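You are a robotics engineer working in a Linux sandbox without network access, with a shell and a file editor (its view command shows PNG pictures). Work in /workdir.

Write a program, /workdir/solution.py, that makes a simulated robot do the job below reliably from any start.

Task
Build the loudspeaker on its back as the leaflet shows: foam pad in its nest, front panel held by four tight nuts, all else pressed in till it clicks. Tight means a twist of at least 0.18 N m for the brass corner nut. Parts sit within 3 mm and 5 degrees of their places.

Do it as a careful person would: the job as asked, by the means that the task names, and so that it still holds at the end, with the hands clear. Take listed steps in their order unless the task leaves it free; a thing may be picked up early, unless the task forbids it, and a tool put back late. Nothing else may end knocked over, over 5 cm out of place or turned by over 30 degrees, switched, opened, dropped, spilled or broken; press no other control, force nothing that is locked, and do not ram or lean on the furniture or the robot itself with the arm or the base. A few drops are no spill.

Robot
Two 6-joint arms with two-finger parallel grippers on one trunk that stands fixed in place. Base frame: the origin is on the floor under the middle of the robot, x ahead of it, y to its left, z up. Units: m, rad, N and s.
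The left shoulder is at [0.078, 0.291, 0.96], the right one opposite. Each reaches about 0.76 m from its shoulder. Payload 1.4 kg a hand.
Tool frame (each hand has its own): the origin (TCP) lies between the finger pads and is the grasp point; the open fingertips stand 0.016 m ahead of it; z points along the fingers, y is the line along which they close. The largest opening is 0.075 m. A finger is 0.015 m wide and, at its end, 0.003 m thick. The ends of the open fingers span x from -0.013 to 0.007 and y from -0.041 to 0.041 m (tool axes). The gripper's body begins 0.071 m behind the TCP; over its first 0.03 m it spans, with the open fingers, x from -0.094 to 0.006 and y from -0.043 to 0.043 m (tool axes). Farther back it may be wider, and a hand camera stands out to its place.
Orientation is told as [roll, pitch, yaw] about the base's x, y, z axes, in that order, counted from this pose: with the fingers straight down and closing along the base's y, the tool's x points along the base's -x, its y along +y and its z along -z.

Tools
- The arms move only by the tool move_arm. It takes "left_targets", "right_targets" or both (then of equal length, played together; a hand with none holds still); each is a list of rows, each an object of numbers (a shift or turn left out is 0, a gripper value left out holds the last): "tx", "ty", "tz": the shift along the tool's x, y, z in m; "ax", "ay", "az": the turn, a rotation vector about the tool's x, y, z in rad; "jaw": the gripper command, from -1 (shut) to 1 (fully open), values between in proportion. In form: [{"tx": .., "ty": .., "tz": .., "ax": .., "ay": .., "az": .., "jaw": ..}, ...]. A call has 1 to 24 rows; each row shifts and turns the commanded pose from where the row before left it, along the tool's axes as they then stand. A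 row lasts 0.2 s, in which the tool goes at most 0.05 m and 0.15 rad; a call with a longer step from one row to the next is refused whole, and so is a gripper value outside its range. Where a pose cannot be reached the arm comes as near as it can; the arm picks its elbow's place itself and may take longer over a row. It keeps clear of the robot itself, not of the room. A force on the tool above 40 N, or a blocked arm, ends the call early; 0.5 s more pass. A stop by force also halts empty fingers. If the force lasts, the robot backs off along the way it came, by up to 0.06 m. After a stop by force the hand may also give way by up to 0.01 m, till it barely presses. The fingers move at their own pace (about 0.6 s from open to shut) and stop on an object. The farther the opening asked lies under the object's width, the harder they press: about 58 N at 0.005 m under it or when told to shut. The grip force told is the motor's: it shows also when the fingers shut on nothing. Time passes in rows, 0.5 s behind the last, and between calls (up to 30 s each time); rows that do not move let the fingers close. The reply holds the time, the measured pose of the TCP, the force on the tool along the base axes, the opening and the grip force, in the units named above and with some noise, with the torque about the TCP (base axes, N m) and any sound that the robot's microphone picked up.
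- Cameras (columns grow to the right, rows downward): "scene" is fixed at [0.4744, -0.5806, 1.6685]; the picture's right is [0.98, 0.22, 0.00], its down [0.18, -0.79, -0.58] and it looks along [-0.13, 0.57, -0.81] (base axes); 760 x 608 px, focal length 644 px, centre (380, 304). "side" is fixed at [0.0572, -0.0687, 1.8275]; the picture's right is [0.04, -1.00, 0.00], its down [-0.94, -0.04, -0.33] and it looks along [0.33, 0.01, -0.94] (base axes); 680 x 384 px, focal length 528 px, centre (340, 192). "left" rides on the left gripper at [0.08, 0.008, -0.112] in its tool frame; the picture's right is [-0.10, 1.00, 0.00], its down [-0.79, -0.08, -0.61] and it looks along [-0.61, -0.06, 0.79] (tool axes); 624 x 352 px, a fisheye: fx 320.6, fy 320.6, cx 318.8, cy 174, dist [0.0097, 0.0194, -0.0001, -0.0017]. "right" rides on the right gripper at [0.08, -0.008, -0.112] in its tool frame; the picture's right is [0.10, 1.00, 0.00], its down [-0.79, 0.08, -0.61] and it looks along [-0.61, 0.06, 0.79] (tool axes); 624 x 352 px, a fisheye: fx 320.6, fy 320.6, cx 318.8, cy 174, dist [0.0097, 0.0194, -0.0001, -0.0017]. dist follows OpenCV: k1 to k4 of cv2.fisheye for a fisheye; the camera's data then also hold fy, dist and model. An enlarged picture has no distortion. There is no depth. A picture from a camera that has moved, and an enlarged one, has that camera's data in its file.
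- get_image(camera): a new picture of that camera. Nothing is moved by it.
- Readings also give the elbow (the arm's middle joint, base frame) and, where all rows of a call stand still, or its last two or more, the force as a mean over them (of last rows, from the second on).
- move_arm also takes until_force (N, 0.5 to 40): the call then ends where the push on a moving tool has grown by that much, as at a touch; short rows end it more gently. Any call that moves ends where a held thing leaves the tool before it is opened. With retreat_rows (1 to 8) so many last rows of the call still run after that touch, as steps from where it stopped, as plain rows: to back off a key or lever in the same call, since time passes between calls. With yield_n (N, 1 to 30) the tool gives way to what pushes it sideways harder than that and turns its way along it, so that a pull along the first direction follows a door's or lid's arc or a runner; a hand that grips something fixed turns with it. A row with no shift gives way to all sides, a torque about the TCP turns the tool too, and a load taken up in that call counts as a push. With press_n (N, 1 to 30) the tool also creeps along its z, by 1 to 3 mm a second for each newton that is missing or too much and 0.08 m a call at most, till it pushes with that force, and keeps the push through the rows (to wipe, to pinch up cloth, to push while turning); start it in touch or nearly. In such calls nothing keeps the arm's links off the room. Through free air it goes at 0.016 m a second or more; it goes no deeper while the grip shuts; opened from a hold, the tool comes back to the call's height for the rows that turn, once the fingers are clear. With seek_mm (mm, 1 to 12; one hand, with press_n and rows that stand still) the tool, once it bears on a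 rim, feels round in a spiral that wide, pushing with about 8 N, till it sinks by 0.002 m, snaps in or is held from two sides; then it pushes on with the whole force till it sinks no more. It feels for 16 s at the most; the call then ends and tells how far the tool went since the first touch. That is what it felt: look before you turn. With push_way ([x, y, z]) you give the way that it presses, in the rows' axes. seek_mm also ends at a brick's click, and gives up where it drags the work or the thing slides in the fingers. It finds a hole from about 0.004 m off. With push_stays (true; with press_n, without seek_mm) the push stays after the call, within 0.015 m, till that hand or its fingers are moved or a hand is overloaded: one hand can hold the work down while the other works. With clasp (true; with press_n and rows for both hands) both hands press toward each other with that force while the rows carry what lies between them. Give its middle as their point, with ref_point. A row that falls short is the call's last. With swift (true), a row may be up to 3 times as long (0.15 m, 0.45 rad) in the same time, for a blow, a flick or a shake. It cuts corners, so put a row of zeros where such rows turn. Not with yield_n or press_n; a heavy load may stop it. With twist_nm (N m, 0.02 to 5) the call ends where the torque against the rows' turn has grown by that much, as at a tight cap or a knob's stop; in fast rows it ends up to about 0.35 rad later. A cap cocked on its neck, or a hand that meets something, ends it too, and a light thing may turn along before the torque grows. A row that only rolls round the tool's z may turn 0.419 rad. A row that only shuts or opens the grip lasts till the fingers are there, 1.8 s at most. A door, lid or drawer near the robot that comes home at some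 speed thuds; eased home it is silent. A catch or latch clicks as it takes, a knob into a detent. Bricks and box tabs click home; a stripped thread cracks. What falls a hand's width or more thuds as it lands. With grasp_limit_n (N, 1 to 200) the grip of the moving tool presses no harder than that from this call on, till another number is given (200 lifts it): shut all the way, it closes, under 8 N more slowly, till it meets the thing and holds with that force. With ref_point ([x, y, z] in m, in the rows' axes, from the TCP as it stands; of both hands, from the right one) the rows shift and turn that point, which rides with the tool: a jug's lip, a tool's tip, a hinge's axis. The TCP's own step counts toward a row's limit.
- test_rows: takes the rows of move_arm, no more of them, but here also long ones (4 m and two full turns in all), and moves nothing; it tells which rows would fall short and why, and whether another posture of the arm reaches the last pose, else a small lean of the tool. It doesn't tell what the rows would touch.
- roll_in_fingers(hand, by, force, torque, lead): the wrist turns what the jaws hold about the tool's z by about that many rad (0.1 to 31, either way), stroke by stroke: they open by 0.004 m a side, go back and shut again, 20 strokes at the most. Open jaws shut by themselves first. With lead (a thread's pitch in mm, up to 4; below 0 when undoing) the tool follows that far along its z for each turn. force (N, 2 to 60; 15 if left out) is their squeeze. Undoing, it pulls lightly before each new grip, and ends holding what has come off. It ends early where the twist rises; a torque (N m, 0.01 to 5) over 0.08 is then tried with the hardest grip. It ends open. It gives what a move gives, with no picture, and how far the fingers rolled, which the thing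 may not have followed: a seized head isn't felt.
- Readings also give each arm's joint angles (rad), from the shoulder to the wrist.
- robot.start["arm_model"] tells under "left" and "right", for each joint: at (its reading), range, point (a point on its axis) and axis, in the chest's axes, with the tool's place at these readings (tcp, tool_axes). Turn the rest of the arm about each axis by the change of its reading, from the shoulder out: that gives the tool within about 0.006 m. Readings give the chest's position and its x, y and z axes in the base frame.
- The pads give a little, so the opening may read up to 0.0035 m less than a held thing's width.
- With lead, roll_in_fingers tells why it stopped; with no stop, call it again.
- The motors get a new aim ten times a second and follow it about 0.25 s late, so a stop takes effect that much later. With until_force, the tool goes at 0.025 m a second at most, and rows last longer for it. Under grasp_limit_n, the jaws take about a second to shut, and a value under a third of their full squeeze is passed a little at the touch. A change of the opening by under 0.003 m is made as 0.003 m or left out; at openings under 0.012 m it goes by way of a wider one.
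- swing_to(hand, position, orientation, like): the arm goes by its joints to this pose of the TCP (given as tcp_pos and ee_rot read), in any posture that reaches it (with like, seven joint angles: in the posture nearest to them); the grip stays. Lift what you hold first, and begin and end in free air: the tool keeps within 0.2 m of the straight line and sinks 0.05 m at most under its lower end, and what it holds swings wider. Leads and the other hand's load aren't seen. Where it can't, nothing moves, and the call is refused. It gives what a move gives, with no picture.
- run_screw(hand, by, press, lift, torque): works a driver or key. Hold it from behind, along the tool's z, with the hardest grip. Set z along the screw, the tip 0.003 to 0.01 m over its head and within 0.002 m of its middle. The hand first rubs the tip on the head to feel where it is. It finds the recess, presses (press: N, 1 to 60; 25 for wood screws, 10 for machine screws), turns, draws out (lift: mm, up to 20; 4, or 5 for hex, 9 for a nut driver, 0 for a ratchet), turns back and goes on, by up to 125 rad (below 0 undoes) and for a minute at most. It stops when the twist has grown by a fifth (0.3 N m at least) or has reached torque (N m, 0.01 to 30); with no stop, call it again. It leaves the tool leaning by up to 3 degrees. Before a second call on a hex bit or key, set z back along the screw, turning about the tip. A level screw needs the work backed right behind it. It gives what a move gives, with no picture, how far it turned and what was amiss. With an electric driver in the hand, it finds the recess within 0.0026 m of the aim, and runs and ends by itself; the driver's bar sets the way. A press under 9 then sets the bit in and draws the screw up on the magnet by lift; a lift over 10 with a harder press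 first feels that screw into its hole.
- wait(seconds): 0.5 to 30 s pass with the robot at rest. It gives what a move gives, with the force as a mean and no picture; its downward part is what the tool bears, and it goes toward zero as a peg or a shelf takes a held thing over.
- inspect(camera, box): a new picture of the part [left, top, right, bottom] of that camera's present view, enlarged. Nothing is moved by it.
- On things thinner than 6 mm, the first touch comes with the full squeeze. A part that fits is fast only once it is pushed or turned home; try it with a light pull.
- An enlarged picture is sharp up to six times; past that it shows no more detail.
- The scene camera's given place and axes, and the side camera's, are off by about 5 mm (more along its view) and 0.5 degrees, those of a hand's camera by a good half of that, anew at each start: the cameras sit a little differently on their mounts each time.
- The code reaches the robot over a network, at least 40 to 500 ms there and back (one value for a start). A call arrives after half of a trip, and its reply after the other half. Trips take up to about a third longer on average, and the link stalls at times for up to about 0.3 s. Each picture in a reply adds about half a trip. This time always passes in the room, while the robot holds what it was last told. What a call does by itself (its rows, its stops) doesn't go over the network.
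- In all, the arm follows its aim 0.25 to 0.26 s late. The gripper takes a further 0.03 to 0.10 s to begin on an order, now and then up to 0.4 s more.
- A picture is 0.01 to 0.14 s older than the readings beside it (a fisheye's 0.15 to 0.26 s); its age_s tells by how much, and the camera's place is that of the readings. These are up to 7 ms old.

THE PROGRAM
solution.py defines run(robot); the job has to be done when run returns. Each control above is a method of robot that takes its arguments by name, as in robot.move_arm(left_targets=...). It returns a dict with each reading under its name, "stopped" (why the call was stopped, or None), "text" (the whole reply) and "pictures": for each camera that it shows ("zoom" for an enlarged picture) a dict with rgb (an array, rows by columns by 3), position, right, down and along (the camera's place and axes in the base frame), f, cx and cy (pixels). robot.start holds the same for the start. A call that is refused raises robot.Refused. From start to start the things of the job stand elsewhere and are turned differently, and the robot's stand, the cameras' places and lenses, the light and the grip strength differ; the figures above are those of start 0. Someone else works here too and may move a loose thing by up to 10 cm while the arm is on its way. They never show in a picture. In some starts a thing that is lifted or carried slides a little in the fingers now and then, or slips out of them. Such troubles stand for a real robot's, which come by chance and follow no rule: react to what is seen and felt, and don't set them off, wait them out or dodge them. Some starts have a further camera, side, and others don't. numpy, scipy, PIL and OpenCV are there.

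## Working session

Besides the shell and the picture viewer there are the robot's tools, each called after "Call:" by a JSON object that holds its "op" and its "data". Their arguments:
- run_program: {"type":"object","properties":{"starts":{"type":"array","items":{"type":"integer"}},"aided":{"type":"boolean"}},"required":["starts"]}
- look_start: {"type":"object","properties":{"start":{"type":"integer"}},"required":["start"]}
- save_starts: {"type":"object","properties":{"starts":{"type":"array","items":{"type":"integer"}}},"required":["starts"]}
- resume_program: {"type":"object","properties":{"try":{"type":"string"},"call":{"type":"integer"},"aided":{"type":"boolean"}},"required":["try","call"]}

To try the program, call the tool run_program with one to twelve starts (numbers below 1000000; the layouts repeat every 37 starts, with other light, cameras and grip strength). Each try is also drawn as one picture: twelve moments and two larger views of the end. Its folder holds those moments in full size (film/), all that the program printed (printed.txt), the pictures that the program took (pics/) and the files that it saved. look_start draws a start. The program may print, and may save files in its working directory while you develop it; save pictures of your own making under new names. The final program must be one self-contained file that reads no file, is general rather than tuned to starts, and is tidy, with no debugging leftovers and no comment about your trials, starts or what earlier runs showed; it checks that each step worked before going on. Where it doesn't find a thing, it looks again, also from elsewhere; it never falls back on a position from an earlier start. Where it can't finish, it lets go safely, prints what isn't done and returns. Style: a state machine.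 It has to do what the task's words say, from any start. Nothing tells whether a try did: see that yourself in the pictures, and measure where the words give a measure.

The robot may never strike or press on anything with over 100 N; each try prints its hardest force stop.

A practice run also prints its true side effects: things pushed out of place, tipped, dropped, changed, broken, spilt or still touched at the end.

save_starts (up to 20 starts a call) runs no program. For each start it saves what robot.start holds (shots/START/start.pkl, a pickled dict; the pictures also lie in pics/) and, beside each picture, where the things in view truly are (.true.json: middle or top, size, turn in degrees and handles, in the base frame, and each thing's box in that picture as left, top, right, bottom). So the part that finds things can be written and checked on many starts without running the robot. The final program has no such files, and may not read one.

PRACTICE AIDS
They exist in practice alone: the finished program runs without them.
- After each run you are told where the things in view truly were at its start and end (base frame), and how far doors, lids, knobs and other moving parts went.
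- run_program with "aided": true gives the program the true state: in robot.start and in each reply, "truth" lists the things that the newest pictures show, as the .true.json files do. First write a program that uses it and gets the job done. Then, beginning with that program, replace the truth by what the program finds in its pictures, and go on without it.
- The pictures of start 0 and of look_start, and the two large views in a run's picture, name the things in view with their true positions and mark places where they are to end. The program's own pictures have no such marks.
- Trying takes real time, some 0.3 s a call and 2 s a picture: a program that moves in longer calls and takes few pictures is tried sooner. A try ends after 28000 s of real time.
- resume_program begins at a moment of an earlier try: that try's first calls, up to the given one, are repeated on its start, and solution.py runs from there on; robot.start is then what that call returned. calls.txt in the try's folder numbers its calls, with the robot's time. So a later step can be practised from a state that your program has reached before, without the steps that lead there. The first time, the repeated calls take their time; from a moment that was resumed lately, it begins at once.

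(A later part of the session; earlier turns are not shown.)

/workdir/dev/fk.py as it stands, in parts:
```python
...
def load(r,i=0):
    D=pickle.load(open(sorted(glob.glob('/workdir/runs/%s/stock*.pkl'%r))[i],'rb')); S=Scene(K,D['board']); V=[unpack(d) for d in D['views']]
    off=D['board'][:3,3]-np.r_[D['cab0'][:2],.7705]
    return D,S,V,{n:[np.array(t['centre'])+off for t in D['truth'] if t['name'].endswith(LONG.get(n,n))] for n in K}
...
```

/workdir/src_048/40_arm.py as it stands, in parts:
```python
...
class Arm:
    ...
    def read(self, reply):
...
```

```bash
cd /workdir && cat src/60_plan.py src/50_scene.py
```

```text
# ---------------------------------------------------------------- planning

SPARE_OPENINGS, ASKEW = ((0.022, 0), (0.011, 0.6), (0.004, 5)), np.array([0, 7, -7, 14, -14]) * DEG
REGRASP_COST, PICK_LIFT = 4.0, 0.042
Stand = namedtuple("Stand", "T opening")
Move = namedtuple("Move", "cost arm G width pick place")
Stroke = namedtuple("Stroke", "arm seat lean bank first middle last drift", defaults=(0, 0, 0, np.zeros((3, 3))))


def awkwardness(arm, relief, poses, opening, lift, floor=0.0015):
    """What it costs to have the hand at each pose: infinite where it cannot be, or cannot come straight down."""
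    cost = np.full(len(poses), np.inf)
    allowed = poses[:, 2, 2] < -0.45
    for T in arm.barred:
        allowed &= ((np.linalg.norm((poses - T)[:, :3, 3], axis=1) > 0.05)
                    | (np.linalg.norm((poses - T)[:, :3, :3], axis=(1, 2)) > 0.5))
    index = np.flatnonzero(allowed)
    if len(index):
        room = np.minimum(*(arm.calibration.rough_joints(shift(0, 0, up) @ poses[index])[1] for up in (0, lift)))
        index, room = index[room > 0.04], room[room > 0.04]
    if len(index):
        clear, above = relief.clearance(poses[index], hand_points(opening))
        lean = np.arccos(np.minimum(-poses[index, 2, 2], 1))
        blind = relief.clearance(poses[index], np.linspace(arm.eye, FINGERTIP, 20)[6:-3])[0] < 0.002
        cost[index] = np.where((clear > 0.0018) & (above > floor),
                               (0.005 / np.maximum(clear, 1e-4)) ** 2 + 0.1 / room + (lean / 0.6) ** 2 + 5 * blind, np.inf)
    return cost


def stands(arm, relief, kind, grasps, T, lift, askew=(0,)):
    """For each grasp of a part at T: the least cost, with the hand's pose and opening at that cost.

    The hand may stand askew to the part by one of these angles; the pads then turn the part as they shut.
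    """
    pads = T @ kind.spins()[None] @ grasps.G[:, None] @ shift(PAD)
    poses = np.hstack([pose(turn(Z * angle) @ pads[..., :3, :3], pads[..., :3, 3]) for angle in askew]) @ shift(-PAD)
    cost, opening = np.full(poses.shape[:2], np.inf), np.zeros(poses.shape[:2])
    skew = np.hypot(poses[..., 2, 1], np.repeat(askew, pads.shape[1]))
    for width in np.unique(grasps.width):
        for spare, extra in SPARE_OPENINGS[:3 if relief.leeway else 2]:
            rows = (grasps.width == width)[:, None] & (skew < 0.4) & (cost > 1.5)
            wide = min(width + spare, MAX_OPENING)
            now = awkwardness(arm, relief, poses[rows], wide, lift) + extra + (skew[rows] / 0.3) ** 2
            opening[rows] = np.where(now < cost[rows], wide, opening[rows])
            cost[rows] = np.minimum(now, cost[rows])
    best = np.arange(len(cost)), cost.argmin(1)
    return cost[best], poses[best], opening[best]


def route(arm, relief, goal, points):
    """Three legs of joint aims that lead to the goal: up, across and down, as low as is safe."""
    ends = arm.q, goal
    heights = [arm.calibration.true(q, STILL)[2, 3] for q in ends]
    for level in np.arange(min(heights), 1.14, 0.015):
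        rises = [max(level - z, 0) for z in heights]
        tops = [arm.lifted(q, rise) for q, rise in zip(ends, rises)]
        line = np.linspace(*tops, 3 + int(np.abs(tops[1] - tops[0]).max() / 0.04))
        poses = np.array([arm.calibration.true(q, STILL) for q in line]) @ arm.grip_frame
        clear, above = relief.clearance(poses, points)
        far = np.linalg.norm(poses[-1, :3, 3] - poses[0, :3, 3]) + 0.1 * np.abs(tops[1] - tops[0]).max()
        if clear.min() > np.clip(0.25 * far, 0.004, 0.018) and above.min() > np.clip(0.6 * far, 0.004, 0.07):
            up, down = ([arm.lifted(q, rise * part) for part in (0, 0.25, 0.5, 0.75, 1)] if rise else []
                        for q, rise in zip(ends, rises))
            return up[1:], [tops[1]], down[-2::-1]
    raise Trouble("no free way for the hand")


def viewpoint(scene, arms, point, far=1.0, facing=None):
    """An arm and a pose from which its camera shows a point well; with `facing`, from about that side."""
    R = leaning(*(grid(range(0, 360, 15), range(-10, 46, 9))[:, :2].T * DEG))
    poses = np.vstack([pose(R, point - R @ np.array(place) * far * MM)
                       for place in ((0, 0, 55), (15, 0, 80), (30, 0, 115), (30, 0, 160))])
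    relief, blockers, options = scene.relief(), [scene.cabinet.part, scene.panel.part, scene.trunk], []
    for arm in arms:
        eyes = poses[:, :3, :3] @ arm.eye + poses[:, :3, 3]
        towards = unit(eyes - point)
        cost = (awkwardness(arm, relief, poses, MAX_OPENING, 0, 0.048) + 25 * np.linalg.norm(eyes - point, axis=1)
                + np.linalg.norm(arm.chain.base - point) + (-4 * towards[:, 2] if facing is None else -9 * towards @ facing))
        index = np.flatnonzero(np.isfinite(cost))
        index = index[relief.clearance(poses[index], hand_points(MAX_OPENING))[0] > 0.012]
        for i in index[np.argsort(cost[index])][:150]:
            hidden = 1 - clear_of(eyes[i], point + 0.018 * around(6), [], blockers).mean()
            options.append((cost[i] + 12 * hidden, arm, poses[i]))
    if not options:
        raise NoWay("no place to look from")
    return min(options, key=lambda option: option[0])[1:]


def free_spots(scene, relief, arms, kind):
    """Level places with room to set a part down, a few handy ones for each arm and for both."""
    spots = moved(scene.board, grid(range(-130, 131, 10), range(-440, 451, 10)) * MM)
    spots[:, 2] = scene.ground(spots, scene.cabinet.kind)
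    rings = np.vstack([r * around(12) for r in np.arange(0, 0.075, 0.008)])
    points = spots[:, None] + rings
    level = (np.abs(relief.height(points, 1) - spots[:, 2:]) < 0.002) & (points[..., 0] > scene.board[0, 3] - 0.155)
    free = np.where(level, 0.08, np.linalg.norm(rings, axis=1)).min(1)
    roomy = free > np.abs(kind.corners[:, :2]).max(0).min() + 0.008
    spots, free = spots[roomy], free[roomy]
    reach = np.array([np.linalg.norm((spots - arm.chain.base)[:, :2], axis=1) for arm in arms])
    chosen = []
    for worth in [free - 0.4 * np.abs(r - 0.33) for r in reach for _ in range(2)] + [0.5 * free - reach.max(0)] * 3:
        for other in chosen:
            worth = np.where(np.linalg.norm(spots - other, axis=1) < 0.04, -np.inf, worth)
        if len(worth) and np.isfinite(worth.max()):
            chosen.append(spots[worth.argmax()])
    return chosen + [moved(scene.panel.T, np.array([40, 0, FACE - RIM]) * MM)] * (kind.name in ("crossover", "foam"))


def restings(scene, relief, kind, spots, tilts):
    """The poses in which a part has room on the spots, upright or with one of the tilts."""
    yaws = spin(np.arange(8) * 45 * DEG)
    poses = list(yaws[:8 // kind.turns] if kind.turns else yaws[:1])
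    for tilt in tilts:
        T = pose(turn(tilt)) @ shift(-kind.middle)
        poses += list(yaws @ shift(-Z * moved(T, kind.corners)[:, 2].min()) @ T)
    placed = [(shift(spot) @ T, moved(T, kind.skin) + spot, spot[2]) for spot in spots for T in poses]
    return [T for T, skin, z in placed if relief.height(skin, 3).max() < z + 0.002 < scene.ground(skin, kind).min() + 0.004]


def plan_move(scene, arms, thing, seat):
    """The first move of the cheapest way to bring a part to its seat, and whether that move ends there.

    The part is set down in between if need be. Without a seat it is only put out of the way; after a fall, set upright.
    The more often no way has been found, the less room the hand asks for where it takes the part.
    """
    kind, relief, crowded = thing.kind, scene.relief(thing), scene.relief()
    grasps, tilts = kind.grasps, [Y * kind.lying] * bool(kind.lying)
    if kind.tumbles and tilt_of(thing.T) > 50 * DEG:
        nearly_upright = 20 * DEG * np.unique(np.sign(kind.tumbles), axis=0)
        grasps, tilts, seat, crowded = kind.righting, [*kind.tumbles, *nearly_upright], None, scene.relief(thing)

    def table(T, up=PICK_LIFT, relief=relief, askew=(0,)):
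        return [stands(arm, relief, kind, grasps, T, up, askew) for arm in arms]

    def best(a, b):
        options = []
        for arm, here, there in zip(arms, a, b):
            cost = here[0] + there[0] + grasps.cost
            g = cost.argmin()
            options.append(Move(cost[g], arm, grasps.G[g], grasps.width[g],
                                Stand(here[1][g], here[2][g]), Stand(there[1][g], there[2][g])))
        return min(options, key=lambda move: move.cost)

    crowded.leeway = np.clip(0.001 * (thing.failures - 1), 0, 0.003)
    start = table(thing.T, relief=crowded, askew=ASKEW if thing.failures and kind.lying else (0,))
    total, first, final = np.inf, None, True
    if seat is not None:
        goal = table(shift(0, 0, kind.short) @ seat, kind.entry - kind.short + kind.hover)
        first = best(start, goal)
        total = first.cost
    if total > 3 * REGRASP_COST:
        places = restings(scene, relief, kind, free_spots(scene, crowded if seat is None else relief, arms, kind), tilts)
        places = [T for T in places if np.abs(moved(T, kind.axes) - moved(thing.T, kind.axes)).max() > 0.012]
        upright = [T for T in places if T[2, 2] > 0.9]
        stops = [table(T) for T in upright]
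        onward = [REGRASP_COST + (8 * tilt_of(T) if seat is None else best(stop, goal).cost) for T, stop in zip(upright, stops)]
        for attempt in range(4):
            for stop, rest in zip(stops, onward):
                move = best(start, stop)
                if move.cost + rest < total:
                    total, first, final = move.cost + rest, move, False
            if total < (5 + 2 * attempt) * REGRASP_COST or attempt == 3:
                break
            between = stops + [table(T) for T in places if attempt == 1 and T[2, 2] < 0.9]
            onward = [min([best(stop, later).cost + rest + REGRASP_COST if later is not stop else rest
                           for later, rest in zip(stops, onward)], default=np.inf) for stop in between]
            stops = between
    if not np.isfinite(total):
        raise NoWay(f"no way to take the {kind.name} to its place")
    return first, final


def pinched(thing, G, hand):
    """The pose that a part takes when the pads shut on it at the grasp G: square between them, and in their middle."""
    T, across = thing.T, hand[:3, 1]
    if thing.kind.turns:
        own = min((T @ thing.kind.spins() @ G), key=lambda grasp: np.linalg.norm(gap(grasp, hand)[3:]))
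    else:
        own = T @ spin(np.arctan2(*(T[:3, :3].T @ across)[1::-1]) - np.pi / 2) @ G
    angle = wrap(heading_of(hand, 0) - heading_of(own, 0))
    return shift(own[:3, 3] + across * (across @ (hand - own)[:3, 3])) @ spin(angle) @ shift(-own[:3, 3]) @ T


def plan_press(scene, arms, thing):
    """An arm and the pose in which its fingertips stand on a part to press it home."""
    kind = thing.kind
    heading, lean = grid(range(0, 360, 10), range(0, 51, 5))[:, :2].T * DEG
    R, points = leaning(heading, lean), moved(thing.T, kind.press.point) + kind.press.ahead * leaning(heading, np.pi / 2)[..., 2]
    poses, relief = pose(R, points - R @ FINGERTIP), scene.relief(thing)
    costs = [awkwardness(arm, relief, poses, kind.press.opening, 0.02) for arm in arms]
    arm, cost = min(zip(arms, costs), key=lambda option: option[1].min())
    if not np.isfinite(cost.min()):
        raise Trouble(f"no way to press the {kind.name}")
    return arm, poses[cost.argmin()]


def berth(scene, arms):
    """The place for the cabinet from which its far studs are in easy reach."""
    studs = moved(scene.board, np.c_[STUDS, np.zeros(4)] * MM)
    reach = np.min([np.linalg.norm((studs - arm.chain.base)[:, :2], axis=1) for arm in arms], 0).max()
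    return moved(scene.board, -X * np.clip(reach - 0.515, 0, 0.08))


def in_the_way(scene, move):
    """The loose parts that the cabinet would run into on a move along its length."""
    swept = inv(shift(move / 2) @ scene.cabinet.T)
    half = np.array([0.112 + np.linalg.norm(move) / 2, 0.069])
    skins = {thing: moved(swept @ thing.T, thing.kind.skin) for thing in scene.things if not thing.seated}
    return [thing for thing, skin in skins.items() if skin[:, 2].min() < 0.005 and (np.abs(skin[:, :2]) < half).all(1).any()]


def plan_slide(scene, arms, move):
    """An arm, its stand astride the cabinet's near end, and the gap that the fingers leave there on each side."""
    x, z, width = (-94.5, FACE - 10, 31) if scene.panel.seated else (-104.7, RIM - 12, 10.4)
    grasps, cabinet, options = pinches([(x, 0, z)], (90, -90), range(-30, 31, 5), width), scene.cabinet, []
    for arm in arms:
        cost, poses, openings = stands(arm, scene.relief(), cabinet.kind, grasps, cabinet.T, PICK_LIFT)
        cost += awkwardness(arm, scene.relief(*scene.assembly), shift(move) @ poses, openings.max(), PICK_LIFT) + grasps.cost
        options.append((cost.min(), arm, Stand(poses[cost.argmin()], openings[cost.argmin()])))
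    cost, arm, stand = min(options, key=lambda option: option[0])
    if not np.isfinite(cost):
        raise NoWay("no way to slide the cabinet")
    return arm, stand, (stand.opening - width * MM) / 2


NUT_OPENING = 0.05


def drift_at(stroke, heading):
    """How much farther off the hand sees the nut at a heading than at the stroke's first."""
    return np.stack([np.interp(heading, (stroke.last, stroke.middle, stroke.first), axis) for axis in stroke.drift.T], -1)


def on_nut(stroke, base, heading):
    """The hand's pose at a nut whose underside has its middle at `base`."""
    R = leaning(heading, stroke.lean, stroke.bank)
    pad = np.array([np.interp(stroke.lean, (0, 0.7), (0, 1.5)), 0, 11]) * MM
    tips = FINGERTIP - pad + np.outer((1, -1), Y) * 0.014
    return pose(R, base + drift_at(stroke, heading) + Z * (0.003 - (R[..., 2, :] @ tips.T).min()) - R @ pad)


def nut_arc(stroke, base, first, last, hop=0.0):
    """Poses of the hand round a nut, one for each row, rising by `hop` in between."""
    parts = np.linspace(0, 1, 2 + int(abs(last - first) / np.interp(stroke.lean, (0, 0.6), (14 * DEG, 10 * DEG))))
    return shift(np.outer(hop * np.sin(np.pi * parts), Z)) @ on_nut(stroke, base, first + (last - first) * parts)


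def plan_stroke(scene, arms, nut, seat):
    """The arm, the slant of the hand and the range of headings that turn a nut farthest at one go."""
    relief, options = scene.relief(nut), []
    for arm in arms:
        towards = seat[:3, 3] - arm.chain.base
        headings = np.arctan2(towards[1], towards[0]) + np.arange(150, -151, -5) * DEG
        for lean, bank, _ in grid(range(0, 46, 5), (0, -10, 10)):
            stroke = Stroke(arm, seat[:3, 3], lean * DEG, bank * DEG)
            poses = on_nut(stroke, seat[:3, 3], headings)
            fine = np.isfinite(awkwardness(arm, relief, poses, NUT_OPENING, 0.015, 0))
            fine &= arm.calibration.rough_joints(poses)[1] > 0.1
            bounds = np.flatnonzero(np.diff(np.r_[0, fine, 0])).reshape(-1, 2)
            for first, end in bounds:
                span = min(headings[first] - headings[end - 1], 210 * DEG)
                middle = (headings[first] + headings[end - 1]) / 2
                options.append((span * (1 - lean / 130 - abs(bank) / 30),
                                stroke._replace(first=middle + span / 2, middle=middle, last=middle - span / 2)))
    worth, stroke = max(options, key=lambda option: option[0], default=(0, None))
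    if worth < 10 * DEG:
        raise Trouble("no way to turn the nut")
    return stroke


# ---------------------------------------------------------------- what stands where, and how to hold it

Grasps = namedtuple("Grasps", "G width cost")
Press = namedtuple("Press", "point opening ahead")
PAD_POINTS = [(-1, 6), (-1, 10), (2, 12), (-4, 12)]
PAD, FINGERTIP = np.array([0, 0, 10]) * MM, np.array([6.5, 0, 16]) * MM


def pinches(points, headings, leans, width, cost=0.0, lowest=-np.inf):
    """Tool poses that put a point of the pads on a point of the part; `lowest` bounds the fingertips from below."""
    rows = np.array([(*p, h, lean, *pad) for p in points for h in headings for lean in leans for pad in PAD_POINTS], float)
    R = leaning(*(rows[:, 3:5].T * DEG))
    p = rows[:, :3] - np.einsum("nij,nj->ni", R[..., [0, 2]], rows[:, 5:])
    keep = (p[:, 2:] + R[:, 2, [0, 2]] @ np.array([(-6.5, 6.5), (14, 16)])).min(1) >= lowest
    return Grasps(pose(R, p * MM)[keep], np.full(keep.sum(), width * MM), cost + 0.06 * (rows[keep, 6] - 6))


def joined(*grasps):
    return Grasps(*(np.concatenate(column) for column in zip(*grasps)))


class Kind:
    """A sort of part. Lengths go in as mm.

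    turns: it looks the same after 1/turns of a turn about its axis (0: after any turn)
    entry: how far above its seat it first meets it;  short: how far above its seat it is let go
    hover: from how much higher than its entry it is lined up
    lying: the tilt of its axis when it lies on its side, as it usually does
    tumbles: how else it may lie after a fall, as turns about its x and y;  righting: the grasps to set it upright then
    press: a point of its top, and with what opening and how far ahead of that point the fingertips press it home
    """

    def __init__(self, name, shape, turns, grasps=None, entry=0.0, short=0.0, lying=0.0, weight=0.0, grip=200.0,
                 clicks=True, press=None, hover=12, tumbles=(), righting=None):
        self.name, self.shape, self.turns, self.grasps = name, shape, turns, grasps
        self.entry, self.short, self.hover, self.lying = entry * MM, short * MM, hover * MM, lying * DEG
        self.weight, self.grip, self.clicks, self.soft = weight, grip, clicks, grip < 10
        self.tumbles, self.righting = [np.array([x, y, 0]) * DEG for x, y in tumbles], righting or grasps
        self.press = press and Press(*(np.array(value) * MM for value in press))
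        self.corners = shape.corners()
        self.middle = np.array([0, 0, self.corners[:, 2].max() / 2])
        self.axes = self.middle + 0.03 * np.array([Z, -Z] + [X, -X] * bool(turns))
        self.overturn = pose(turn(X * np.pi), 2 * self.middle)
        self.reach = np.linalg.norm(self.corners[:, :2], axis=1).max()
        self.size = np.linalg.norm(self.corners - self.middle, axis=1).max()
        self.zoom = "close" if self.size < 0.04 else "normal" if self.size < 0.1 else "wide"
        self.skin = np.vstack([self.corners] + [grid(*np.linspace(a[:2], b[:2], 9).T, a[2:])
                                                for solid, a, b, _ in shape.solids if solid == "box"])

    def spins(self):
        count = self.turns or 24
        return spin(np.arange(count) * 2 * np.pi / count)


def make_kinds():
    leans, any_lean, all_round = range(-35, 56, 5), range(-135, 136, 5), range(-180, 180, 5)

    def on_axis(heights, width, leans=leans, **options):
        return pinches([(0, 0, z) for z in heights], (0,), leans, width, **options)

    def by_ends(length):
        grasps = on_axis((0,), length, (0,), cost=3.0)
        return [grasps._replace(G=pose(turn(X * angle * DEG), Z * length / 2 * MM) @ grasps.G) for angle in (90, -90)]

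    web = np.degrees(np.arctan2(44, 73))
    panel = joined(
        pinches([(30, 0, 5)], (90, -90), leans, 46.5, lowest=-7),
        pinches([(-36, 56.5, 5), (-36, -56.5, 5)], (0, 180), leans, 27, 0.8, lowest=-7),
        pinches([(-94.5, 0, 5)], (90, -90), leans, 31, 3.0, lowest=-7),
        *(pinches([(13.6, 29.9 * j, 5)], (web * j + 90, web * j - 90), leans, 30, 0.4, lowest=-7) for j in (1, -1)))
    crossover = pinches([(0, 16, 21)], range(0, 360, 10), leans, 28, lowest=11)
    overturned = joined(pinches([(0, 16, 21)], range(0, 360, 90), range(-55, 76, 5), 28, lowest=11),
                        pinches([(0, 0, 2), (0, 16, 2)], (90, -90), all_round, 44, 1.0),
                        pinches([(0, 0, 2)], (0, 180), all_round, 70, 6.0))
    foam = pinches([(x, 0, 17) for x in (-12, 0, 12)], (0, 180), leans, 50, lowest=8)
    capacitor = joined(on_axis((10, 16, 21, 26), 16, any_lean), *by_ends(32))
    tube = joined(on_axis((10, 16), 24, any_lean), on_axis((34,), 30, any_lean), *by_ends(39))
    knob = on_axis((51, 54), 22, lowest=45.5)
    magnet = on_axis((5,), 51.4, range(110, 286, 5), cost=2.0)
    ring = pinches([(0, 46.5 * j, z) for j in (1, -1) for z in (6.5, 8)], (0,), leans, 9, lowest=2)
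    return {kind.name: kind for kind in (
        Kind("cabinet", cabinet_shape(), 1),
        Kind("crossover", crossover_shape(), 1, crossover, entry=6, weight=0.8, press=((0, 9, 28), 0, 0),
             tumbles=[(0, 108), (0, -108), (-101, 0), (147, 0), (180, 0)], righting=overturned),
        Kind("capacitor", capacitor_shape(), 0, capacitor, entry=6.3, lying=90, press=((0, 0, 32), 0, 0)),
        Kind("foam", foam_shape(), 2, foam, entry=7, grip=6, clicks=False),
        Kind("panel", panel_shape(), 1, panel, entry=STUD_TOP - RIM, weight=2.5, clicks=False, press=((25, 0, 9), 40, 0)),
        Kind("nut", nut_shape(), 0, on_axis((7, 9), 22.5, lowest=2), entry=STUD_TOP - FACE, short=6, weight=0.3, grip=30,
             clicks=False, hover=30, tumbles=[(0, 90)], righting=on_axis((5.5, 8), 22.5, any_lean)),
        Kind("tube", tube_shape(), 0, tube, entry=30, short=12, lying=84.3, grip=30, press=((0, 0, 39), 21.5, 0)),
        Kind("tweeter", tweeter_shape(), 0, on_axis((21, 23), 44), entry=15, weight=1.0,
             press=((0, 0, 25), 32, 0), tumbles=[(0, 66), (0, 85), (0, 155), (0, 180)], righting=on_axis((20,), 44, all_round)),
        Kind("woofer", woofer_shape(), 0, knob, entry=7.3, weight=4.5, press=((0, 0, 65), 0, 0), hover=46,
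             tumbles=[(0, 62)], righting=joined(knob, magnet)),
        Kind("ring", ring_shape(), 0, ring, entry=2, short=1, press=((0, 0, 9), 75, 21)))}


# The leaflet's steps in their order: a kind of part and its seat in the cabinet (mm).
LEAFLET = ([("crossover", (52, 0, FLOOR)), ("capacitor", (52, -19, 13.7)), ("foam", (-45, 0, FLOOR)), ("panel", (0, 0, RIM))]
           + [("nut", (*STUDS[i], FACE)) for i in (2, 0, 3, 1)] + [("tube", (37, y, 63)) for y in (-44, 44)]
           + [("tweeter", (70, 0, 78)), ("woofer", (-36, 0, 51.7)), ("ring", (-36, 0, 97.5))])


class Thing:
    """A part on the table. `seated`: it has gone into the cabinet; `up`: the evidence that its top end is truly its top."""

    def __init__(self, kind, T, seated=False):
        self.kind, self.T, self.seated, self.up = kind, T, seated, 0.0
        self.failures = self.misses = self.relays = 0

    @property
    def part(self):
        return self.kind.shape, self.T

    @property
    def middle(self):
        return moved(self.T, self.kind.middle)

    def update(self, T):
        """Takes a new pose; of those that look the same, the one nearest to the old."""
        if self.kind.name == "capacitor" and T[:3, 2] @ self.T[:3, 2] < 0:
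            T = T @ self.kind.overturn
        if self.kind.turns:
            self.T = max(T @ self.kind.spins(), key=lambda same: same[:3, 0] @ self.T[:3, 0])
        else:
            self.T = pose(swing(self.T[:3, 2], T[:3, 2]) @ self.T[:3, :3], T[:3, 3])

    def flip(self):
        self.T, self.up = self.T @ self.kind.overturn, -self.up


class Relief:
    """The heights of everything on the table, to tell how clear of it a hand is."""
    ORIGIN, SIZE, MARGINS, UNIT, THINNEST = np.array([0, -0.7]), (850, 1400), (0, 2, 4, 7, 12, 18), 1e-4, 0.01

    def __init__(self, board, parts):
        self.ground = np.full(self.SIZE, (board[2, 3] - BOARD_THICKNESS * MM) / self.UNIT, np.int16)
        self.stamp(self.ground, Shape().box((*BOARD_HALF, -10), (-BOARD_HALF[0], -BOARD_HALF[1], 0)), board)
        self.layers, self.leeway = [np.zeros(self.SIZE, np.int16)], 0.0
        for shape, T in parts:
            self.stamp(self.layers[0], shape, T)
        for inner, outer in zip(self.MARGINS, self.MARGINS[1:]):
            disc = cv2.getStructuringElement(cv2.MORPH_ELLIPSE, (2 * (outer - inner) + 1,) * 2)
            self.layers.append(cv2.dilate(self.layers[-1], disc))

    def cells(self, points):
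        return np.clip(((points[..., :2] - self.ORIGIN) / MM + 0.5).astype(int), 0, np.array(self.SIZE) - 1)

    def stamp(self, heights, shape, T):
        for corners, holes in shape.hulls():
            corners = moved(T, corners)
            middle = corners.mean(0)
            corners += (corners - middle) * [1, 1, 0] * max(self.THINNEST / np.ptp(corners[:, :2], axis=0).max() - 1, 0)
            cells = self.cells(corners)
            low, high = cells.min(0), cells.max(0) + 1
            mask = np.zeros(high - low, np.uint8)
            cv2.fillConvexPoly(mask, cv2.convexHull((cells - low)[:, ::-1].astype(np.int32)), 1)
            for x, y, r in holes if abs(T[2, 2]) > 0.99 else ():
                centre = self.cells(moved(T, [x, y, 0])) - low
                cv2.circle(mask, (int(centre[1]), int(centre[0])), int(r / MM), 0, -1)
            patch, top = heights[low[0]:high[0], low[1]:high[1]], corners[:, 2].max()
            if abs(T[2, 2]) < 0.998:
                faces, places = ConvexHull(corners).equations, (np.argwhere(mask) + low) * MM + self.ORIGIN
                faces = faces[faces[:, 2] > 0.6]
                top = (-(places @ faces[:, :2].T + faces[:, 3]) / faces[:, 2]).min(1, initial=top)
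            patch[mask > 0] = np.maximum(patch[mask > 0], top / self.UNIT)

    def height(self, points, layer=0):
        i, j = np.moveaxis(self.cells(np.asarray(points)), -1, 0)
        return np.maximum(self.ground[i, j], self.layers[layer][i, j]) * self.UNIT

    def clearance(self, poses, points):
        """For each pose: how far the points stay from the things, and how far above the table or board."""
        result = np.zeros((2, len(poses)))
        for first in range(0, len(poses), 200):
            some = poses[first:first + 200]
            world = points @ np.swapaxes(some[:, :3, :3], 1, 2) + some[:, None, :3, 3]
            index, z = self.cells(world) @ (self.SIZE[1], 1), world[..., 2]
            clear = np.max([np.minimum(z - layer.take(index) * self.UNIT, (margin + 0.5) * MM)
                            for margin, layer in zip(self.MARGINS, self.layers)], 0)
            result[:, first:first + 200] = clear.min(1), (z - self.ground.take(index) * self.UNIT).min(1)
        return result + self.leeway


class Scene:
    def __init__(self, kinds, board):
        self.kinds, self.board, self.board_shape = kinds, board, board_shape()
        self.cabinet = Thing(kinds["cabinet"], board, seated=True)
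        self.panel = Thing(kinds["panel"], board @ shift(np.array(PANEL_REST) * MM))
        self.things = [self.cabinet, self.panel]
        self.trunk, self.leaflet = (trunk_shape(), np.eye(4)), (leaflet_shape(), board)

    def loose(self, name):
        return [thing for thing in self.things if thing.kind.name == name and not thing.seated]

    def add(self, thing):
        if thing.kind is self.panel.kind:
            self.panel = thing
        self.things.append(thing)

    def in_wood(self, points, kind):
        """Whether a nut seen at these points would be a peg or a rail of the board, which look much like it."""
        height = Relief(self.board, [(self.board_shape, self.board)]).height(points, 1)
        return (height > np.maximum(points[..., 2] - 0.008, self.board[2, 3] + 0.005)) & (kind.name == "nut")

    def hemmed_in(self, thing):
        """Whether a part lies between the cabinet's first place and the robot."""
        x, y, _ = moved(inv(self.board), thing.middle)
        return x < -0.11 and abs(y) < 0.13 and not self.aboard(thing)

    def aboard(self, thing):
        """Whether a loose part lies in the cabinet or on it."""
        return not thing.seated and (np.abs(moved(inv(self.cabinet.T), thing.middle)[:2]) < (0.11, 0.07)).all()

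    def under(self, point, kind):
        """The place on the ground under a point."""
        return np.r_[point[:2], self.ground(point, kind)]

    @property
    def assembly(self):
        return [thing for thing in self.things if thing.seated]

    def move_assembly(self, T):
        """Sets the cabinet, with all that is in it, level on the board at about T."""
        move = shift(T[0, 3], T[1, 3], self.board[2, 3]) @ spin(yaw_of(T)) @ np.linalg.inv(self.cabinet.T)
        for thing in self.assembly:
            thing.T = move @ thing.T

    def parts(self, *without):
        return [thing.part for thing in self.things if thing not in without] + [(self.board_shape, self.board)]

    def relief(self, *without):
        return Relief(self.board, self.parts(*without) + [self.trunk, self.leaflet])

    def ground(self, points, kind=None):
        """The height of the surface that a part would rest on at each point."""
        surfaces = [(self.board, BOARD_HALF, 0)]
        if kind is self.panel.kind:
            surfaces += [(self.board, BOARD_HALF, PANEL_REST[2]), (self.cabinet.T, (110, 70), RIM)]
        elif kind is not self.cabinet.kind:
            surfaces += [(self.cabinet.T, (110, 70), FLOOR), (self.panel.T, (110, 70), FACE - RIM)]
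            surfaces += [(thing.T, (27, 40), 6) for thing in self.assembly if thing.kind.name == "crossover"]
        height = np.full(np.shape(points)[:-1], self.board[2, 3] - BOARD_THICKNESS * MM)
        for T, half, top in surfaces:
            over = (np.abs(moved(inv(T), points)[..., :2]) < np.array(half) * MM).all(-1)
            height = np.where(over, np.maximum(height, T[2, 3] + top * MM), height)
        return height

    def dropped(self, kind, T, tilted=False):
        """The part lowered till it rests on the ground under its middle third or, if tilted, under any corner."""
        corners, middle = moved(T, kind.corners), moved(T, kind.middle)
        ground = self.ground(corners, kind) if tilted else self.ground(middle + (corners - middle) / 3, kind).max()
        return shift(0, 0, (ground - corners[:, 2]).max()) @ T
```

```bash
cd /workdir && cat > dev/t31.py <<'E'
import re,glob,pickle,numpy as np,collections,sys,os
out=collections.defaultdict(list)
for d in sorted(sum((glob.glob('runs/%s_start*'%r) for r in sys.argv[1:]),[])):
    if not os.path.exists(d+'/log.txt'): continue
    for m in re.finditer(r'^INSERT nut c(\d+) t(\d+).*\n((?: .*\n)*)',open(d+'/log.txt').read(),re.M):
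        L=re.findall(r'landed (\S+) off \[(\S+) (\S+) (\S+)\].*#(\d+)',m[3])
        if not L or 'TROUBLE' in m[3]: continue
        f=d+'/v%03d.pkl'%int(L[-1][4])
        if not os.path.exists(f): continue
        v=pickle.load(open(f,'rb')); z=max([t['centre'][2] for t in v['truth'] if 'nut' in t['name']] or [0])
        out[z].append('%s/%s:%d(%s)'%(d.split('start')[1],m[1],len(L),L[-1][3]))
for z in sorted(out): print(z,len(out[z]),*out[z][:12])
E
python3 dev/t31.py 046 047 048 051
```

```text
0.876 164 100/382:1(-5.1) 100/520:2(-7.1) 100/851:2(-5.2) 76/276:3(-4.3) 76/399:2(-4.8) 76/546:1(-4.2) 76/669:2(-5.0) 77/396:1(-4.9) 77/521:1(-5.0) 77/676:1(-4.8) 77/796:1(-6.3) 79/229:1(-4.7)
0.877 3 114/719:1(-5.6) 122/550:1(-3.6) 160/772:1(-5.7)
0.878 11 84/681:1(-4.6) 85/663:1(-4.2) 90/597:1(-7.5) 112/683:4(-5.1) 112/817:4(-5.2) 124/629:1(-4.1) 129/726:1(-5.0) 133/683:3(-4.8) 160/466:2(-3.2) 162/459:1(-4.9) 163/437:2(-4.5)
0.879 2 94/286:1(-4.9) 136/801:2(-4.3)
0.881 1 126/762:1(-3.1)
0.882 1 100/315:2(-3.3)
```

```bash
cd /workdir && f=$(grep -l "^INSERT nut c762" runs/04[678]_start126/log.txt runs/051_start126/log.txt); echo $f; grep -A22 "^INSERT nut c762" $f | cut -c1-150; for x in 122/550 114/719 94/286 136/801; do s=${x%/*}; c=${x#*/}; grep -h -A20 "^INSERT nut c$c " runs/0{46,47,48,51}_start$s/log.txt 2>/dev/null| grep "peck\|landed" | cut -c1-110; done
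```

```text
runs/048_start126/log.txt
INSERT nut c762 t1443 u158 r2677
   held 0.38 [-0.7 0.2 0.7 -8.0 -153.1 -1.2] w 20.5 err [0.8 -1.4 2.2] y-157 t9 #177
   cabinet 0.72/273 [-0.5 0.1 1.3] [1.4 -1.0 2.0] total [-0.5 5.6 22.0] true [1.0 3.0 -1553.3] #178
   cabinet 0.71/273 [-0.1 -0.1 1.3] [1.1 -0.8 -0.1] total [-0.5 5.6 21.9] true [1.0 3.0 -1553.3] #179
   stud 0.00/0 [0.0 0.0 0.0]
   held 0.38 [0.2 -0.1 -0.1 -0.2 6.9 -0.1] w 20.5 err [0.2 -0.5 2.9] y-156 t1 #180
   cabinet 0.72/261 [0.1 -1.1 1.3] [-0.1 0.6 -2.0] total [-0.3 4.7 19.9] true [1.0 3.0 -1553.3] #181
   peck -88/-21/-1 [-0.9 1.8 8.8] lag [-2.6 29.2 -3.9 13.8 11.5 -0.2]
   cabinet 0.70/256 [0.0 0.4 1.8] [1.8 0.1 0.2] total [-0.3 5.3 20.1] true [1.0 3.0 -1553.3] #182
   landed 0.68 off [-0.90 1.81 -3.1] tilt 0.8 Fz 1.4 #183
   jaw 44 -> 44.4
STANCE nut c774 t1455 u158 r2701
   cabinet 0.56/188 [-0.6 -0.6 -0.1] [0.0 0.1 -5.8] total [-0.6 5.2 14.3] true [1.0 3.0 -1553.3] #184
   nut 0.18 height -99.0 err [-5.1 5.6 -3.9] y-133 t90 at [91.0 -48.0 105.5] #185
   cabinet 0.59/332 [0.8 -1.6 0.5] [1.0 -2.4 3.8] total [0.2 3.3 18.2] true [1.0 3.0 -1553.3] #186
   nut 0.11 height -99.0 err [-6.1 7.2 -3.9] y-133 t90 at [91.0 -48.0 105.5] #187
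   cabinet 0.73/445 [2.0 0.5 1.0] [-2.0 1.7 6.5] total [1.7 3.0 24.7] true [1.0 3.0 -1553.3] #188
   nut 0.07 height -99.0 err [-8.0 6.9 -3.9] y-133 t90 at [91.0 -48.0 105.5] #189
   TROUBLE Lost('the nut is not on its stud')
RECOVER nut c786 t1475 u159 r2719
nut: the nut is not on its stud
   jaw 63 -> 62.5
LOOK nut c790 t1481 u159 r2722
   peck 61/-11/1 [0.3 1.2 7.8] lag [2.7 31.6 -12.8 16.7 10.2 2.5]
   landed 0.36 off [-0.60 -1.17 -3.6] tilt 0.6 Fz 0.8 #90
   peck -88/-4/0 [0.4 -0.2 5.6] lag [-4.0 27.1 -3.6 11.4 3.3 -0.4]
   landed 0.48 off [0.24 2.13 -5.6] tilt 1.5 Fz -0.6 #164
   peck 150/-9/2 [-0.1 -1.5 6.2] lag [1.9 23.1 -4.9 14.7 19.4 0.6]
   landed 0.49 off [1.92 -1.44 -4.9] tilt 1.4 Fz -0.6 #53
   peck -59/-15/-0 [-1.5 -0.5 10.5] lag [-3.5 36.9 -6.3 5.1 9.6 -2.0]
   landed 0.59 off [-1.18 -0.55 -0.6] tilt 1.2 Fz 1.5 #140
   peck -59/-15/-0 [0.6 0.6 8.1] lag [-2.4 29.2 -3.0 6.0 11.6 -1.4]
   landed 0.45 off [-0.02 1.09 -4.3] tilt 0.8 Fz -0.2 #142
```

```bash
cd /workdir && cat > dev/t32.py <<'E'
import re,glob,pickle,numpy as np,collections,sys,os
out=collections.defaultdict(list); rel=collections.defaultdict(list)
for d in sorted(sum((glob.glob('runs/%s_start*'%r) for r in sys.argv[1:]),[])):
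    if not os.path.exists(d+'/log.txt'): continue
    for m in re.finditer(r'^INSERT nut c(\d+) t(\d+).*\n((?: .*\n)*)',open(d+'/log.txt').read(),re.M):
        tops=[]
        for L in re.findall(r'landed (\S+) off \[(\S+) (\S+) (\S+)\].*#(\d+)',m[3]):
            f=d+'/v%03d.pkl'%int(L[4])
            if not os.path.exists(f): continue
            v=pickle.load(open(f,'rb')); z=max([t['centre'][2] for t in v['truth'] if 'nut' in t['name']] or [0])
            out[z].append(float(L[3]))
            if tops: rel[z].append(round(float(L[3])-max(tops[-3:]),1))
            if z>=.880: tops.append(float(L[3]))
for name,o in (('abs',out),('rel',rel)):
  for z in sorted(o): s=sorted(o[z]); print(name,z,len(s),s[:7],'med',s[len(s)//2],s[-7:])
E
python3 dev/t32.py 044 046 047 048 051 052 053
```

```text
abs 0.876 194 [-7.9, -7.6, -7.2, -7.2, -7.1, -7.0, -6.9] med -5.1 [-3.8, -3.6, -3.6, -3.6, -3.5, -3.4, -2.9]
abs 0.877 5 [-5.7, -5.6, -4.7, -3.6, -2.5] med -4.7 [-5.7, -5.6, -4.7, -3.6, -2.5]
abs 0.878 11 [-7.5, -5.2, -5.1, -5.0, -4.9, -4.8, -4.6] med -4.8 [-4.9, -4.8, -4.6, -4.5, -4.2, -4.1, -3.2]
abs 0.879 4 [-4.9, -4.3, -4.2, -4.0] med -4.2 [-4.9, -4.3, -4.2, -4.0]
abs 0.88 1 [-3.7] med -3.7 [-3.7]
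abs 0.881 67 [-3.1, -2.9, -2.6, -2.5, -2.5, -2.4, -2.3] med -0.6 [0.7, 0.7, 0.8, 0.9, 1.2, 1.4, 2.1]
abs 0.882 74 [-3.3, -2.7, -2.3, -2.2, -1.8, -1.8, -1.7] med -0.8 [0.7, 0.8, 1.2, 1.2, 1.3, 1.4, 1.4]
abs 0.883 1 [-1.8] med -1.8 [-1.8]
rel 0.876 72 [-5.7, -5.7, -5.5, -5.5, -5.5, -5.5, -5.4] med -5.0 [-4.5, -4.4, -4.3, -3.9, -3.7, -3.7, -2.6]
rel 0.878 5 [-4.1, -4.1, -3.9, -3.9, -3.5] med -3.9 [-4.1, -4.1, -3.9, -3.9, -3.5]
rel 0.879 3 [-3.7, -3.3, -2.5] med -3.3 [-3.7, -3.3, -2.5]
rel 0.88 1 [-1.9] med -1.9 [-1.9]
rel 0.881 27 [-1.5, -1.2, -1.2, -1.1, -0.9, -0.8, -0.8] med -0.5 [-0.2, -0.2, -0.1, 0.0, 0.0, 0.4, 0.8]
rel 0.882 31 [-1.5, -0.9, -0.8, -0.7, -0.7, -0.7, -0.6] med -0.1 [0.1, 0.2, 0.2, 0.3, 0.5, 0.5, 0.8]
```

```bash
cd /workdir && cp -r src src_051 && cat dev/ed.py && sed -n 95,310p src/20_vision.py
```

```text
import glob
def sub(prefix,old,new):
    f=glob.glob('/workdir/src/%s*.py'%prefix)[0] if prefix[0].isdigit() else prefix; s=open(f).read()
    assert s.count(old)==1,(f,s.count(old),old[:60]); open(f,'w').write(s.replace(old,new))
def between(prefix,a,b,new):
    f=glob.glob('/workdir/src/%s*.py'%prefix)[0] if prefix[0].isdigit() else prefix; s=open(f).read()
    assert s.count(a)==1,(f,s.count(a),a); i=s.index(a); j=s.index(b,i+1) if b else len(s); open(f,'w').write(s[:i]+new+s[j:])
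                near, far = near.max(1), far.min(1)
            else:
                o, flat = eye[:2] - a[:2], (d[:, :2] ** 2).sum(1)
                mid = -d[:, :2] @ o
                half = np.sqrt(np.maximum(mid * mid - flat * (o @ o - (b[0] + grow) ** 2), 0))
                near, far = np.maximum(near[:, 2], (mid - half) / flat), np.minimum(far[:, 2], (mid + half) / flat)
            near, far = np.maximum(near, 0), np.minimum(far, 1)
            hit = near < far
            for x, y, r in holes:
                hit &= np.maximum(*[np.linalg.norm(eye[:2] + t[:, None] * d[:, :2] - (x, y), axis=1)
                                    for t in (near, far)]) > r - grow
            hidden |= hit
        return hidden


class View:
    """A pinhole picture with its camera's pose; `free` marks the pixels that the hands do not cover."""

    def __init__(self, picture):
        self.rgb = np.asarray(picture["rgb"])
        self.f, self.centre = picture["f"], np.array([picture["cx"], picture["cy"]]) - 0.5
        u, _, vt = np.linalg.svd(np.array([picture["right"], picture["down"], picture["along"]]).T)
        self.T = pose(u @ vt, picture["position"])
        self.free = np.ones(self.rgb.shape[:2], np.uint8)
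        self.blurred = {}

    @property
    def eye(self):
        return self.T[:3, 3]

    def project(self, points):
        c = (np.asarray(points) - self.eye) @ self.T[:3, :3]
        return c[..., :2] / np.maximum(c[..., 2:], 1e-4) * self.f + self.centre

    def shows(self, points, rim=4):
        pixels = self.project(points)
        inside = (pixels > rim).all(-1) & (pixels < np.array(self.free.shape[::-1]) - rim - 1).all(-1)
        inside &= (points - self.eye) @ self.T[:3, 2] > 0.02
        inside[inside] = self.free[tuple(pixels[inside].round().astype(int).T[::-1])] > 0
        return inside

    def cover(self, hulls):
        for hull in hulls:
            if ((hull - self.eye) @ self.T[:3, 2] > 0.005).all():
                corners = np.clip(self.project(hull), -9000, 9000).round().astype(np.int32)
                cv2.fillConvexPoly(self.free, cv2.convexHull(corners), 0)

    def cut(self, middle, radius, pitch=0.0):
        """The part of the view round a point, with pixels no finer than `pitch` m there."""
        size = np.array(self.free.shape[::-1])
        pixels = self.project(middle + radius * np.vstack([around(8), Z / 2, -Z / 2]))
        low = np.clip(pixels.min(0) - 8, 0, size - 16).astype(int)
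        high = np.clip(pixels.max(0) + 8, low + 16, size).astype(int)
        part, window = copy(self), np.s_[low[1]:high[1], low[0]:high[0]]
        part.rgb, part.free, part.centre, part.blurred = self.rgb[window], self.free[window], self.centre - low, {}
        scale = np.linalg.norm(middle - self.eye) / max(self.f * pitch, 1e-9)
        if scale < 1:
            part.rgb = cv2.resize(part.rgb, None, fx=scale, fy=scale, interpolation=cv2.INTER_AREA)
            part.free = cv2.resize(part.free, None, fx=scale, fy=scale, interpolation=cv2.INTER_NEAREST)
            part.f, part.centre = self.f * scale, (part.centre + 0.5) * scale - 0.5
        return part

    def level(self, k):
        if k not in self.blurred:
            self.blurred[k] = cv2.GaussianBlur(self.rgb.astype(np.float32), (0, 0), 0.8 * k)
        return self.blurred[k]


def sampled(image, pixels, mode=cv2.INTER_LINEAR):
    return cv2.remap(image, pixels.astype(np.float32), None, mode, borderMode=cv2.BORDER_REPLICATE)


def clear_of(eye, points, parts, blockers):
    """Which of the points can be seen from the eye, given the parts they lie on and other things round about."""
    seen = np.ones(len(points), bool)
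    for things, grow in ((parts, -0.25 * MM), (blockers, 1.5 * MM)):
        for shape, T in [part for part in things if part[0].solids]:
            rays, centre = unit(points - eye), moved(T, shape.ball[0]) - eye
            index = np.flatnonzero(seen & (centre @ centre - (rays @ centre) ** 2 < shape.ball[1] ** 2))
            if len(index):
                back = inv(T)
                seen[index] = ~shape.hides(moved(back, eye), moved(back, points[index]), grow)
    return seen


def unhidden(view, points, parts, blockers):
    seen = view.shows(points)
    seen[seen] = clear_of(view.eye, points[seen], parts, blockers)
    return seen


def outlines(view, parts, spacing):
    """Points and tangents along the parts' outlines, so many pixels apart."""
    found = [shape.outline(moved(inv(T), view.eye), spacing / min(view.f, 700)) for shape, T in parts]
    return (np.vstack([moved(T, points) for (points, _), (_, T) in zip(found, parts)]),
            np.vstack([tangents @ T[:3, :3].T for (_, tangents), (_, T) in zip(found, parts)]))


def outline_in(view, parts, blockers, pivot, spacing=7):
    """Visible outline points: their pixels, tangents and normals, and how a twist about the pivot shifts them."""
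    points, tangents = outlines(view, parts, spacing)
    seen = unhidden(view, points, parts, blockers)
    points, tangents = points[seen], tangents[seen]
    pixels, c = view.project(points), (points - view.eye) @ view.T[:3, :3]
    along = unit(view.project(points + 1e-4 * tangents) - pixels)
    across = along[:, ::-1] * [-1, 1]
    slope = (np.c_[across, -(across * c[:, :2]).sum(1) / c[:, 2]] * view.f / c[:, 2:]) @ view.T[:3, :3].T
    return pixels, along, across, np.c_[slope, np.cross(points - pivot, slope)], points


def edges_across(view, pixels, along, across, k, reach):
    """Strength (0 to 1) and place of the picture's edges across each outline point, in steps of k pixels."""
    line = pixels[:, None] + (np.arange(-reach - 1, reach + 2) * k)[None, :, None] * across[:, None]
    taps = [sampled(view.level(k), line + a * k * along[:, None]) for a in (-2, 0, 2)]
    colour = sum(taps) / 3
    step = np.linalg.norm(colour[:, 2:] - colour[:, :-2], axis=2)
    drift = np.linalg.norm(taps[2] - taps[0], axis=2)[:, 1:-1] / 2
    light = gaussian_filter1d(np.linalg.norm(colour, axis=2), 3, axis=1)[:, 1:-1]
    contrast = np.maximum(step - drift, 0) / (light + 60)
    left, mid, right = step[:, :-2], step[:, 1:-1], step[:, 2:]
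    peak = np.pad((mid >= left) & (mid > right), ((0, 0), (1, 1)))
    between = np.pad(np.clip((left - right) / np.minimum(2 * (left - 2 * mid + right), -1e-6), -0.5, 0.5), ((0, 0), (1, 1)))
    peak &= (contrast > 0.02) & (sampled(view.free, line[:, 1:-1], cv2.INTER_NEAREST) > 0)
    return peak * contrast ** 2 / (contrast ** 2 + 0.07 ** 2), between + np.arange(-reach, reach + 1)


EDGE_TRUST = 0.15


def settle(J, strength, place, x, spent, widths):
    """Least squares on the linearised outline, each point drawn to the edges near it; x counts in spreads."""
    for width in widths:
        miss = place - (J @ x)[:, None]
        pull = strength * np.exp(-0.5 * (miss / width) ** 2)
        total = pull.sum(1)
        weight = total / (total + 0.15) * EDGE_TRUST / width ** 2
        mean = (pull * miss).sum(1) / np.maximum(total, 1e-9)
        x = x + np.linalg.solve(J.T @ (J * weight[:, None]) + np.eye(len(x)), J.T @ (weight * mean) - x - spent)
    hits = (strength * np.exp(-0.5 * ((place - (J @ x)[:, None]) / 1.2) ** 2)).max(1)
    return x, hits, weight


def promising(J, strength, reach):
    """A few different twists that lay much of the outline on edges, by random search."""
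    soft = gaussian_filter1d(maximum_filter1d(strength, 3, axis=1), 1.2, axis=1)
    soft[:, [0, -1]] = 0
    tries = RNG.normal(size=(2000, J.shape[1])) * RNG.uniform(0.4, 1.3, (2000, 1))
    for scatter in (0.25, 0.1, 0):
        worth = soft[np.arange(len(J)), np.clip((tries @ J.T + reach + 0.5).astype(int), 0, 2 * reach)].sum(1)
        tries = tries[np.argsort(0.5 * (tries ** 2).sum(1) - EDGE_TRUST * worth)[:40]]
        if scatter:
            tries = np.vstack([tries] + [tries + RNG.normal(size=tries.shape) * scatter for _ in range(25)])
    starts = [np.zeros(J.shape[1])]
    for x in tries:
        if len(starts) < 7 and all(np.abs(J @ (x - other)).mean() > 1.5 for other in starts):
            starts.append(x)
    return starts


def spreads(shifts=(), turns=()):
    """The twists that a fit may use, one column for each, as large as is usual."""
    return np.array([np.r_[s, 0, 0, 0] for s in shifts] + [np.r_[0, 0, 0, w] for w in turns], float).T


def weakest(normals, hits):
    """The share of hits among the outline's points that face the way in which the fewest have met an edge."""
    floor = 0.02 * len(hits) * np.eye(2)
    shares = np.linalg.solve(normals.T @ normals + floor, normals.T * hits @ normals + floor * hits.mean())
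    return np.linalg.eigvals(shares).real.min()


Fit = namedtuple("Fit", "move score weakest count information")


def fit(views, parts, pivot, twists, blockers=(), search=True):
    """Moves the parts together about the pivot, till their outlines lie on the edges in the pictures."""
    move, spent, spans = np.eye(4), np.zeros(twists.shape[1]), None
    for turn_no in range(6):
        now, centre = [(shape, move @ T) for shape, T in parts], moved(move, pivot)
        seen = [outline_in(view, now, blockers, centre) for view in views]
        if sum(len(o[0]) for o in seen) < 10:
            return Fit(np.eye(4), 0.0, 0.0, 0, np.zeros((6, 6)))
        if spans is None:
            spans = [2.5 * np.percentile(np.linalg.norm(o[3] @ twists, axis=1), 75) if search and len(o[0]) else 6
                     for o in seen]
        steps = [int(np.clip(np.ceil(span / 24), 1, 6)) for span in spans]
        reach = int(np.clip(max(span / k for span, k in zip(spans, steps)) * 1.3 + 3, 7, 40))
        found = [edges_across(view, *o[:3], k, reach) + (o[3] / k,) for view, o, k in zip(views, seen, steps) if len(o[0])]
        strength, place, slopes = (np.vstack(column) for column in zip(*found))
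        J = slopes @ twists
        starts = promising(J, strength, reach) if search and turn_no == 0 else [0 * spent]
        widths = (3, 2.5, 2, 1.5, 1.2, 1, 1) if turn_no < 2 else (1.5, 1.2, 1, 1, 0.8, 0.8)
        x, hits, weight = max((settle(J, strength, place, x, spent, widths) for x in starts),
                              key=lambda s: 2 * EDGE_TRUST * s[1].sum() - 0.5 * ((s[0] + spent) ** 2).sum())
        spent, twist = spent + x, twists @ x
        move = pose(turn(twist[3:]), centre + twist[:3]) @ shift(-centre) @ move
        if turn_no and max(steps) == 1 and np.abs(J @ x).max() < 0.5:
            break
        spans = [min(span / 2.5, 8 * k) for span, k in zip(spans, steps)]
    each = zip(seen, np.split(hits, np.cumsum([len(o[0]) for o in seen])))
    balanced = sum(weakest(o[2], some) * len(some) for o, some in each if len(some)) / len(hits)
    return Fit(move, float(hits.mean()), balanced, len(hits), slopes.T @ (slopes * weight[:, None]))


def fit_hard(views, parts, pivot, twists, blockers=(), enough=0.68, tries=45):
    """As fit, but begins anew from other places till the outlines lie well."""
    best = fit(views, parts, pivot, twists, blockers)
    for attempt in range(tries):
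        if best.score > enough:
            break
        twist = twists @ RNG.normal(size=twists.shape[1])
        start = pose(turn(twist[3:]), pivot + twist[:3]) @ shift(-pivot) if attempt % 3 else best.move
        found = fit(views, [(shape, start @ T) for shape, T in parts], pivot, twists, blockers)
        if found.score > best.score and found.count > best.count / 2:
            best = found._replace(move=found.move @ start)
    return best
```

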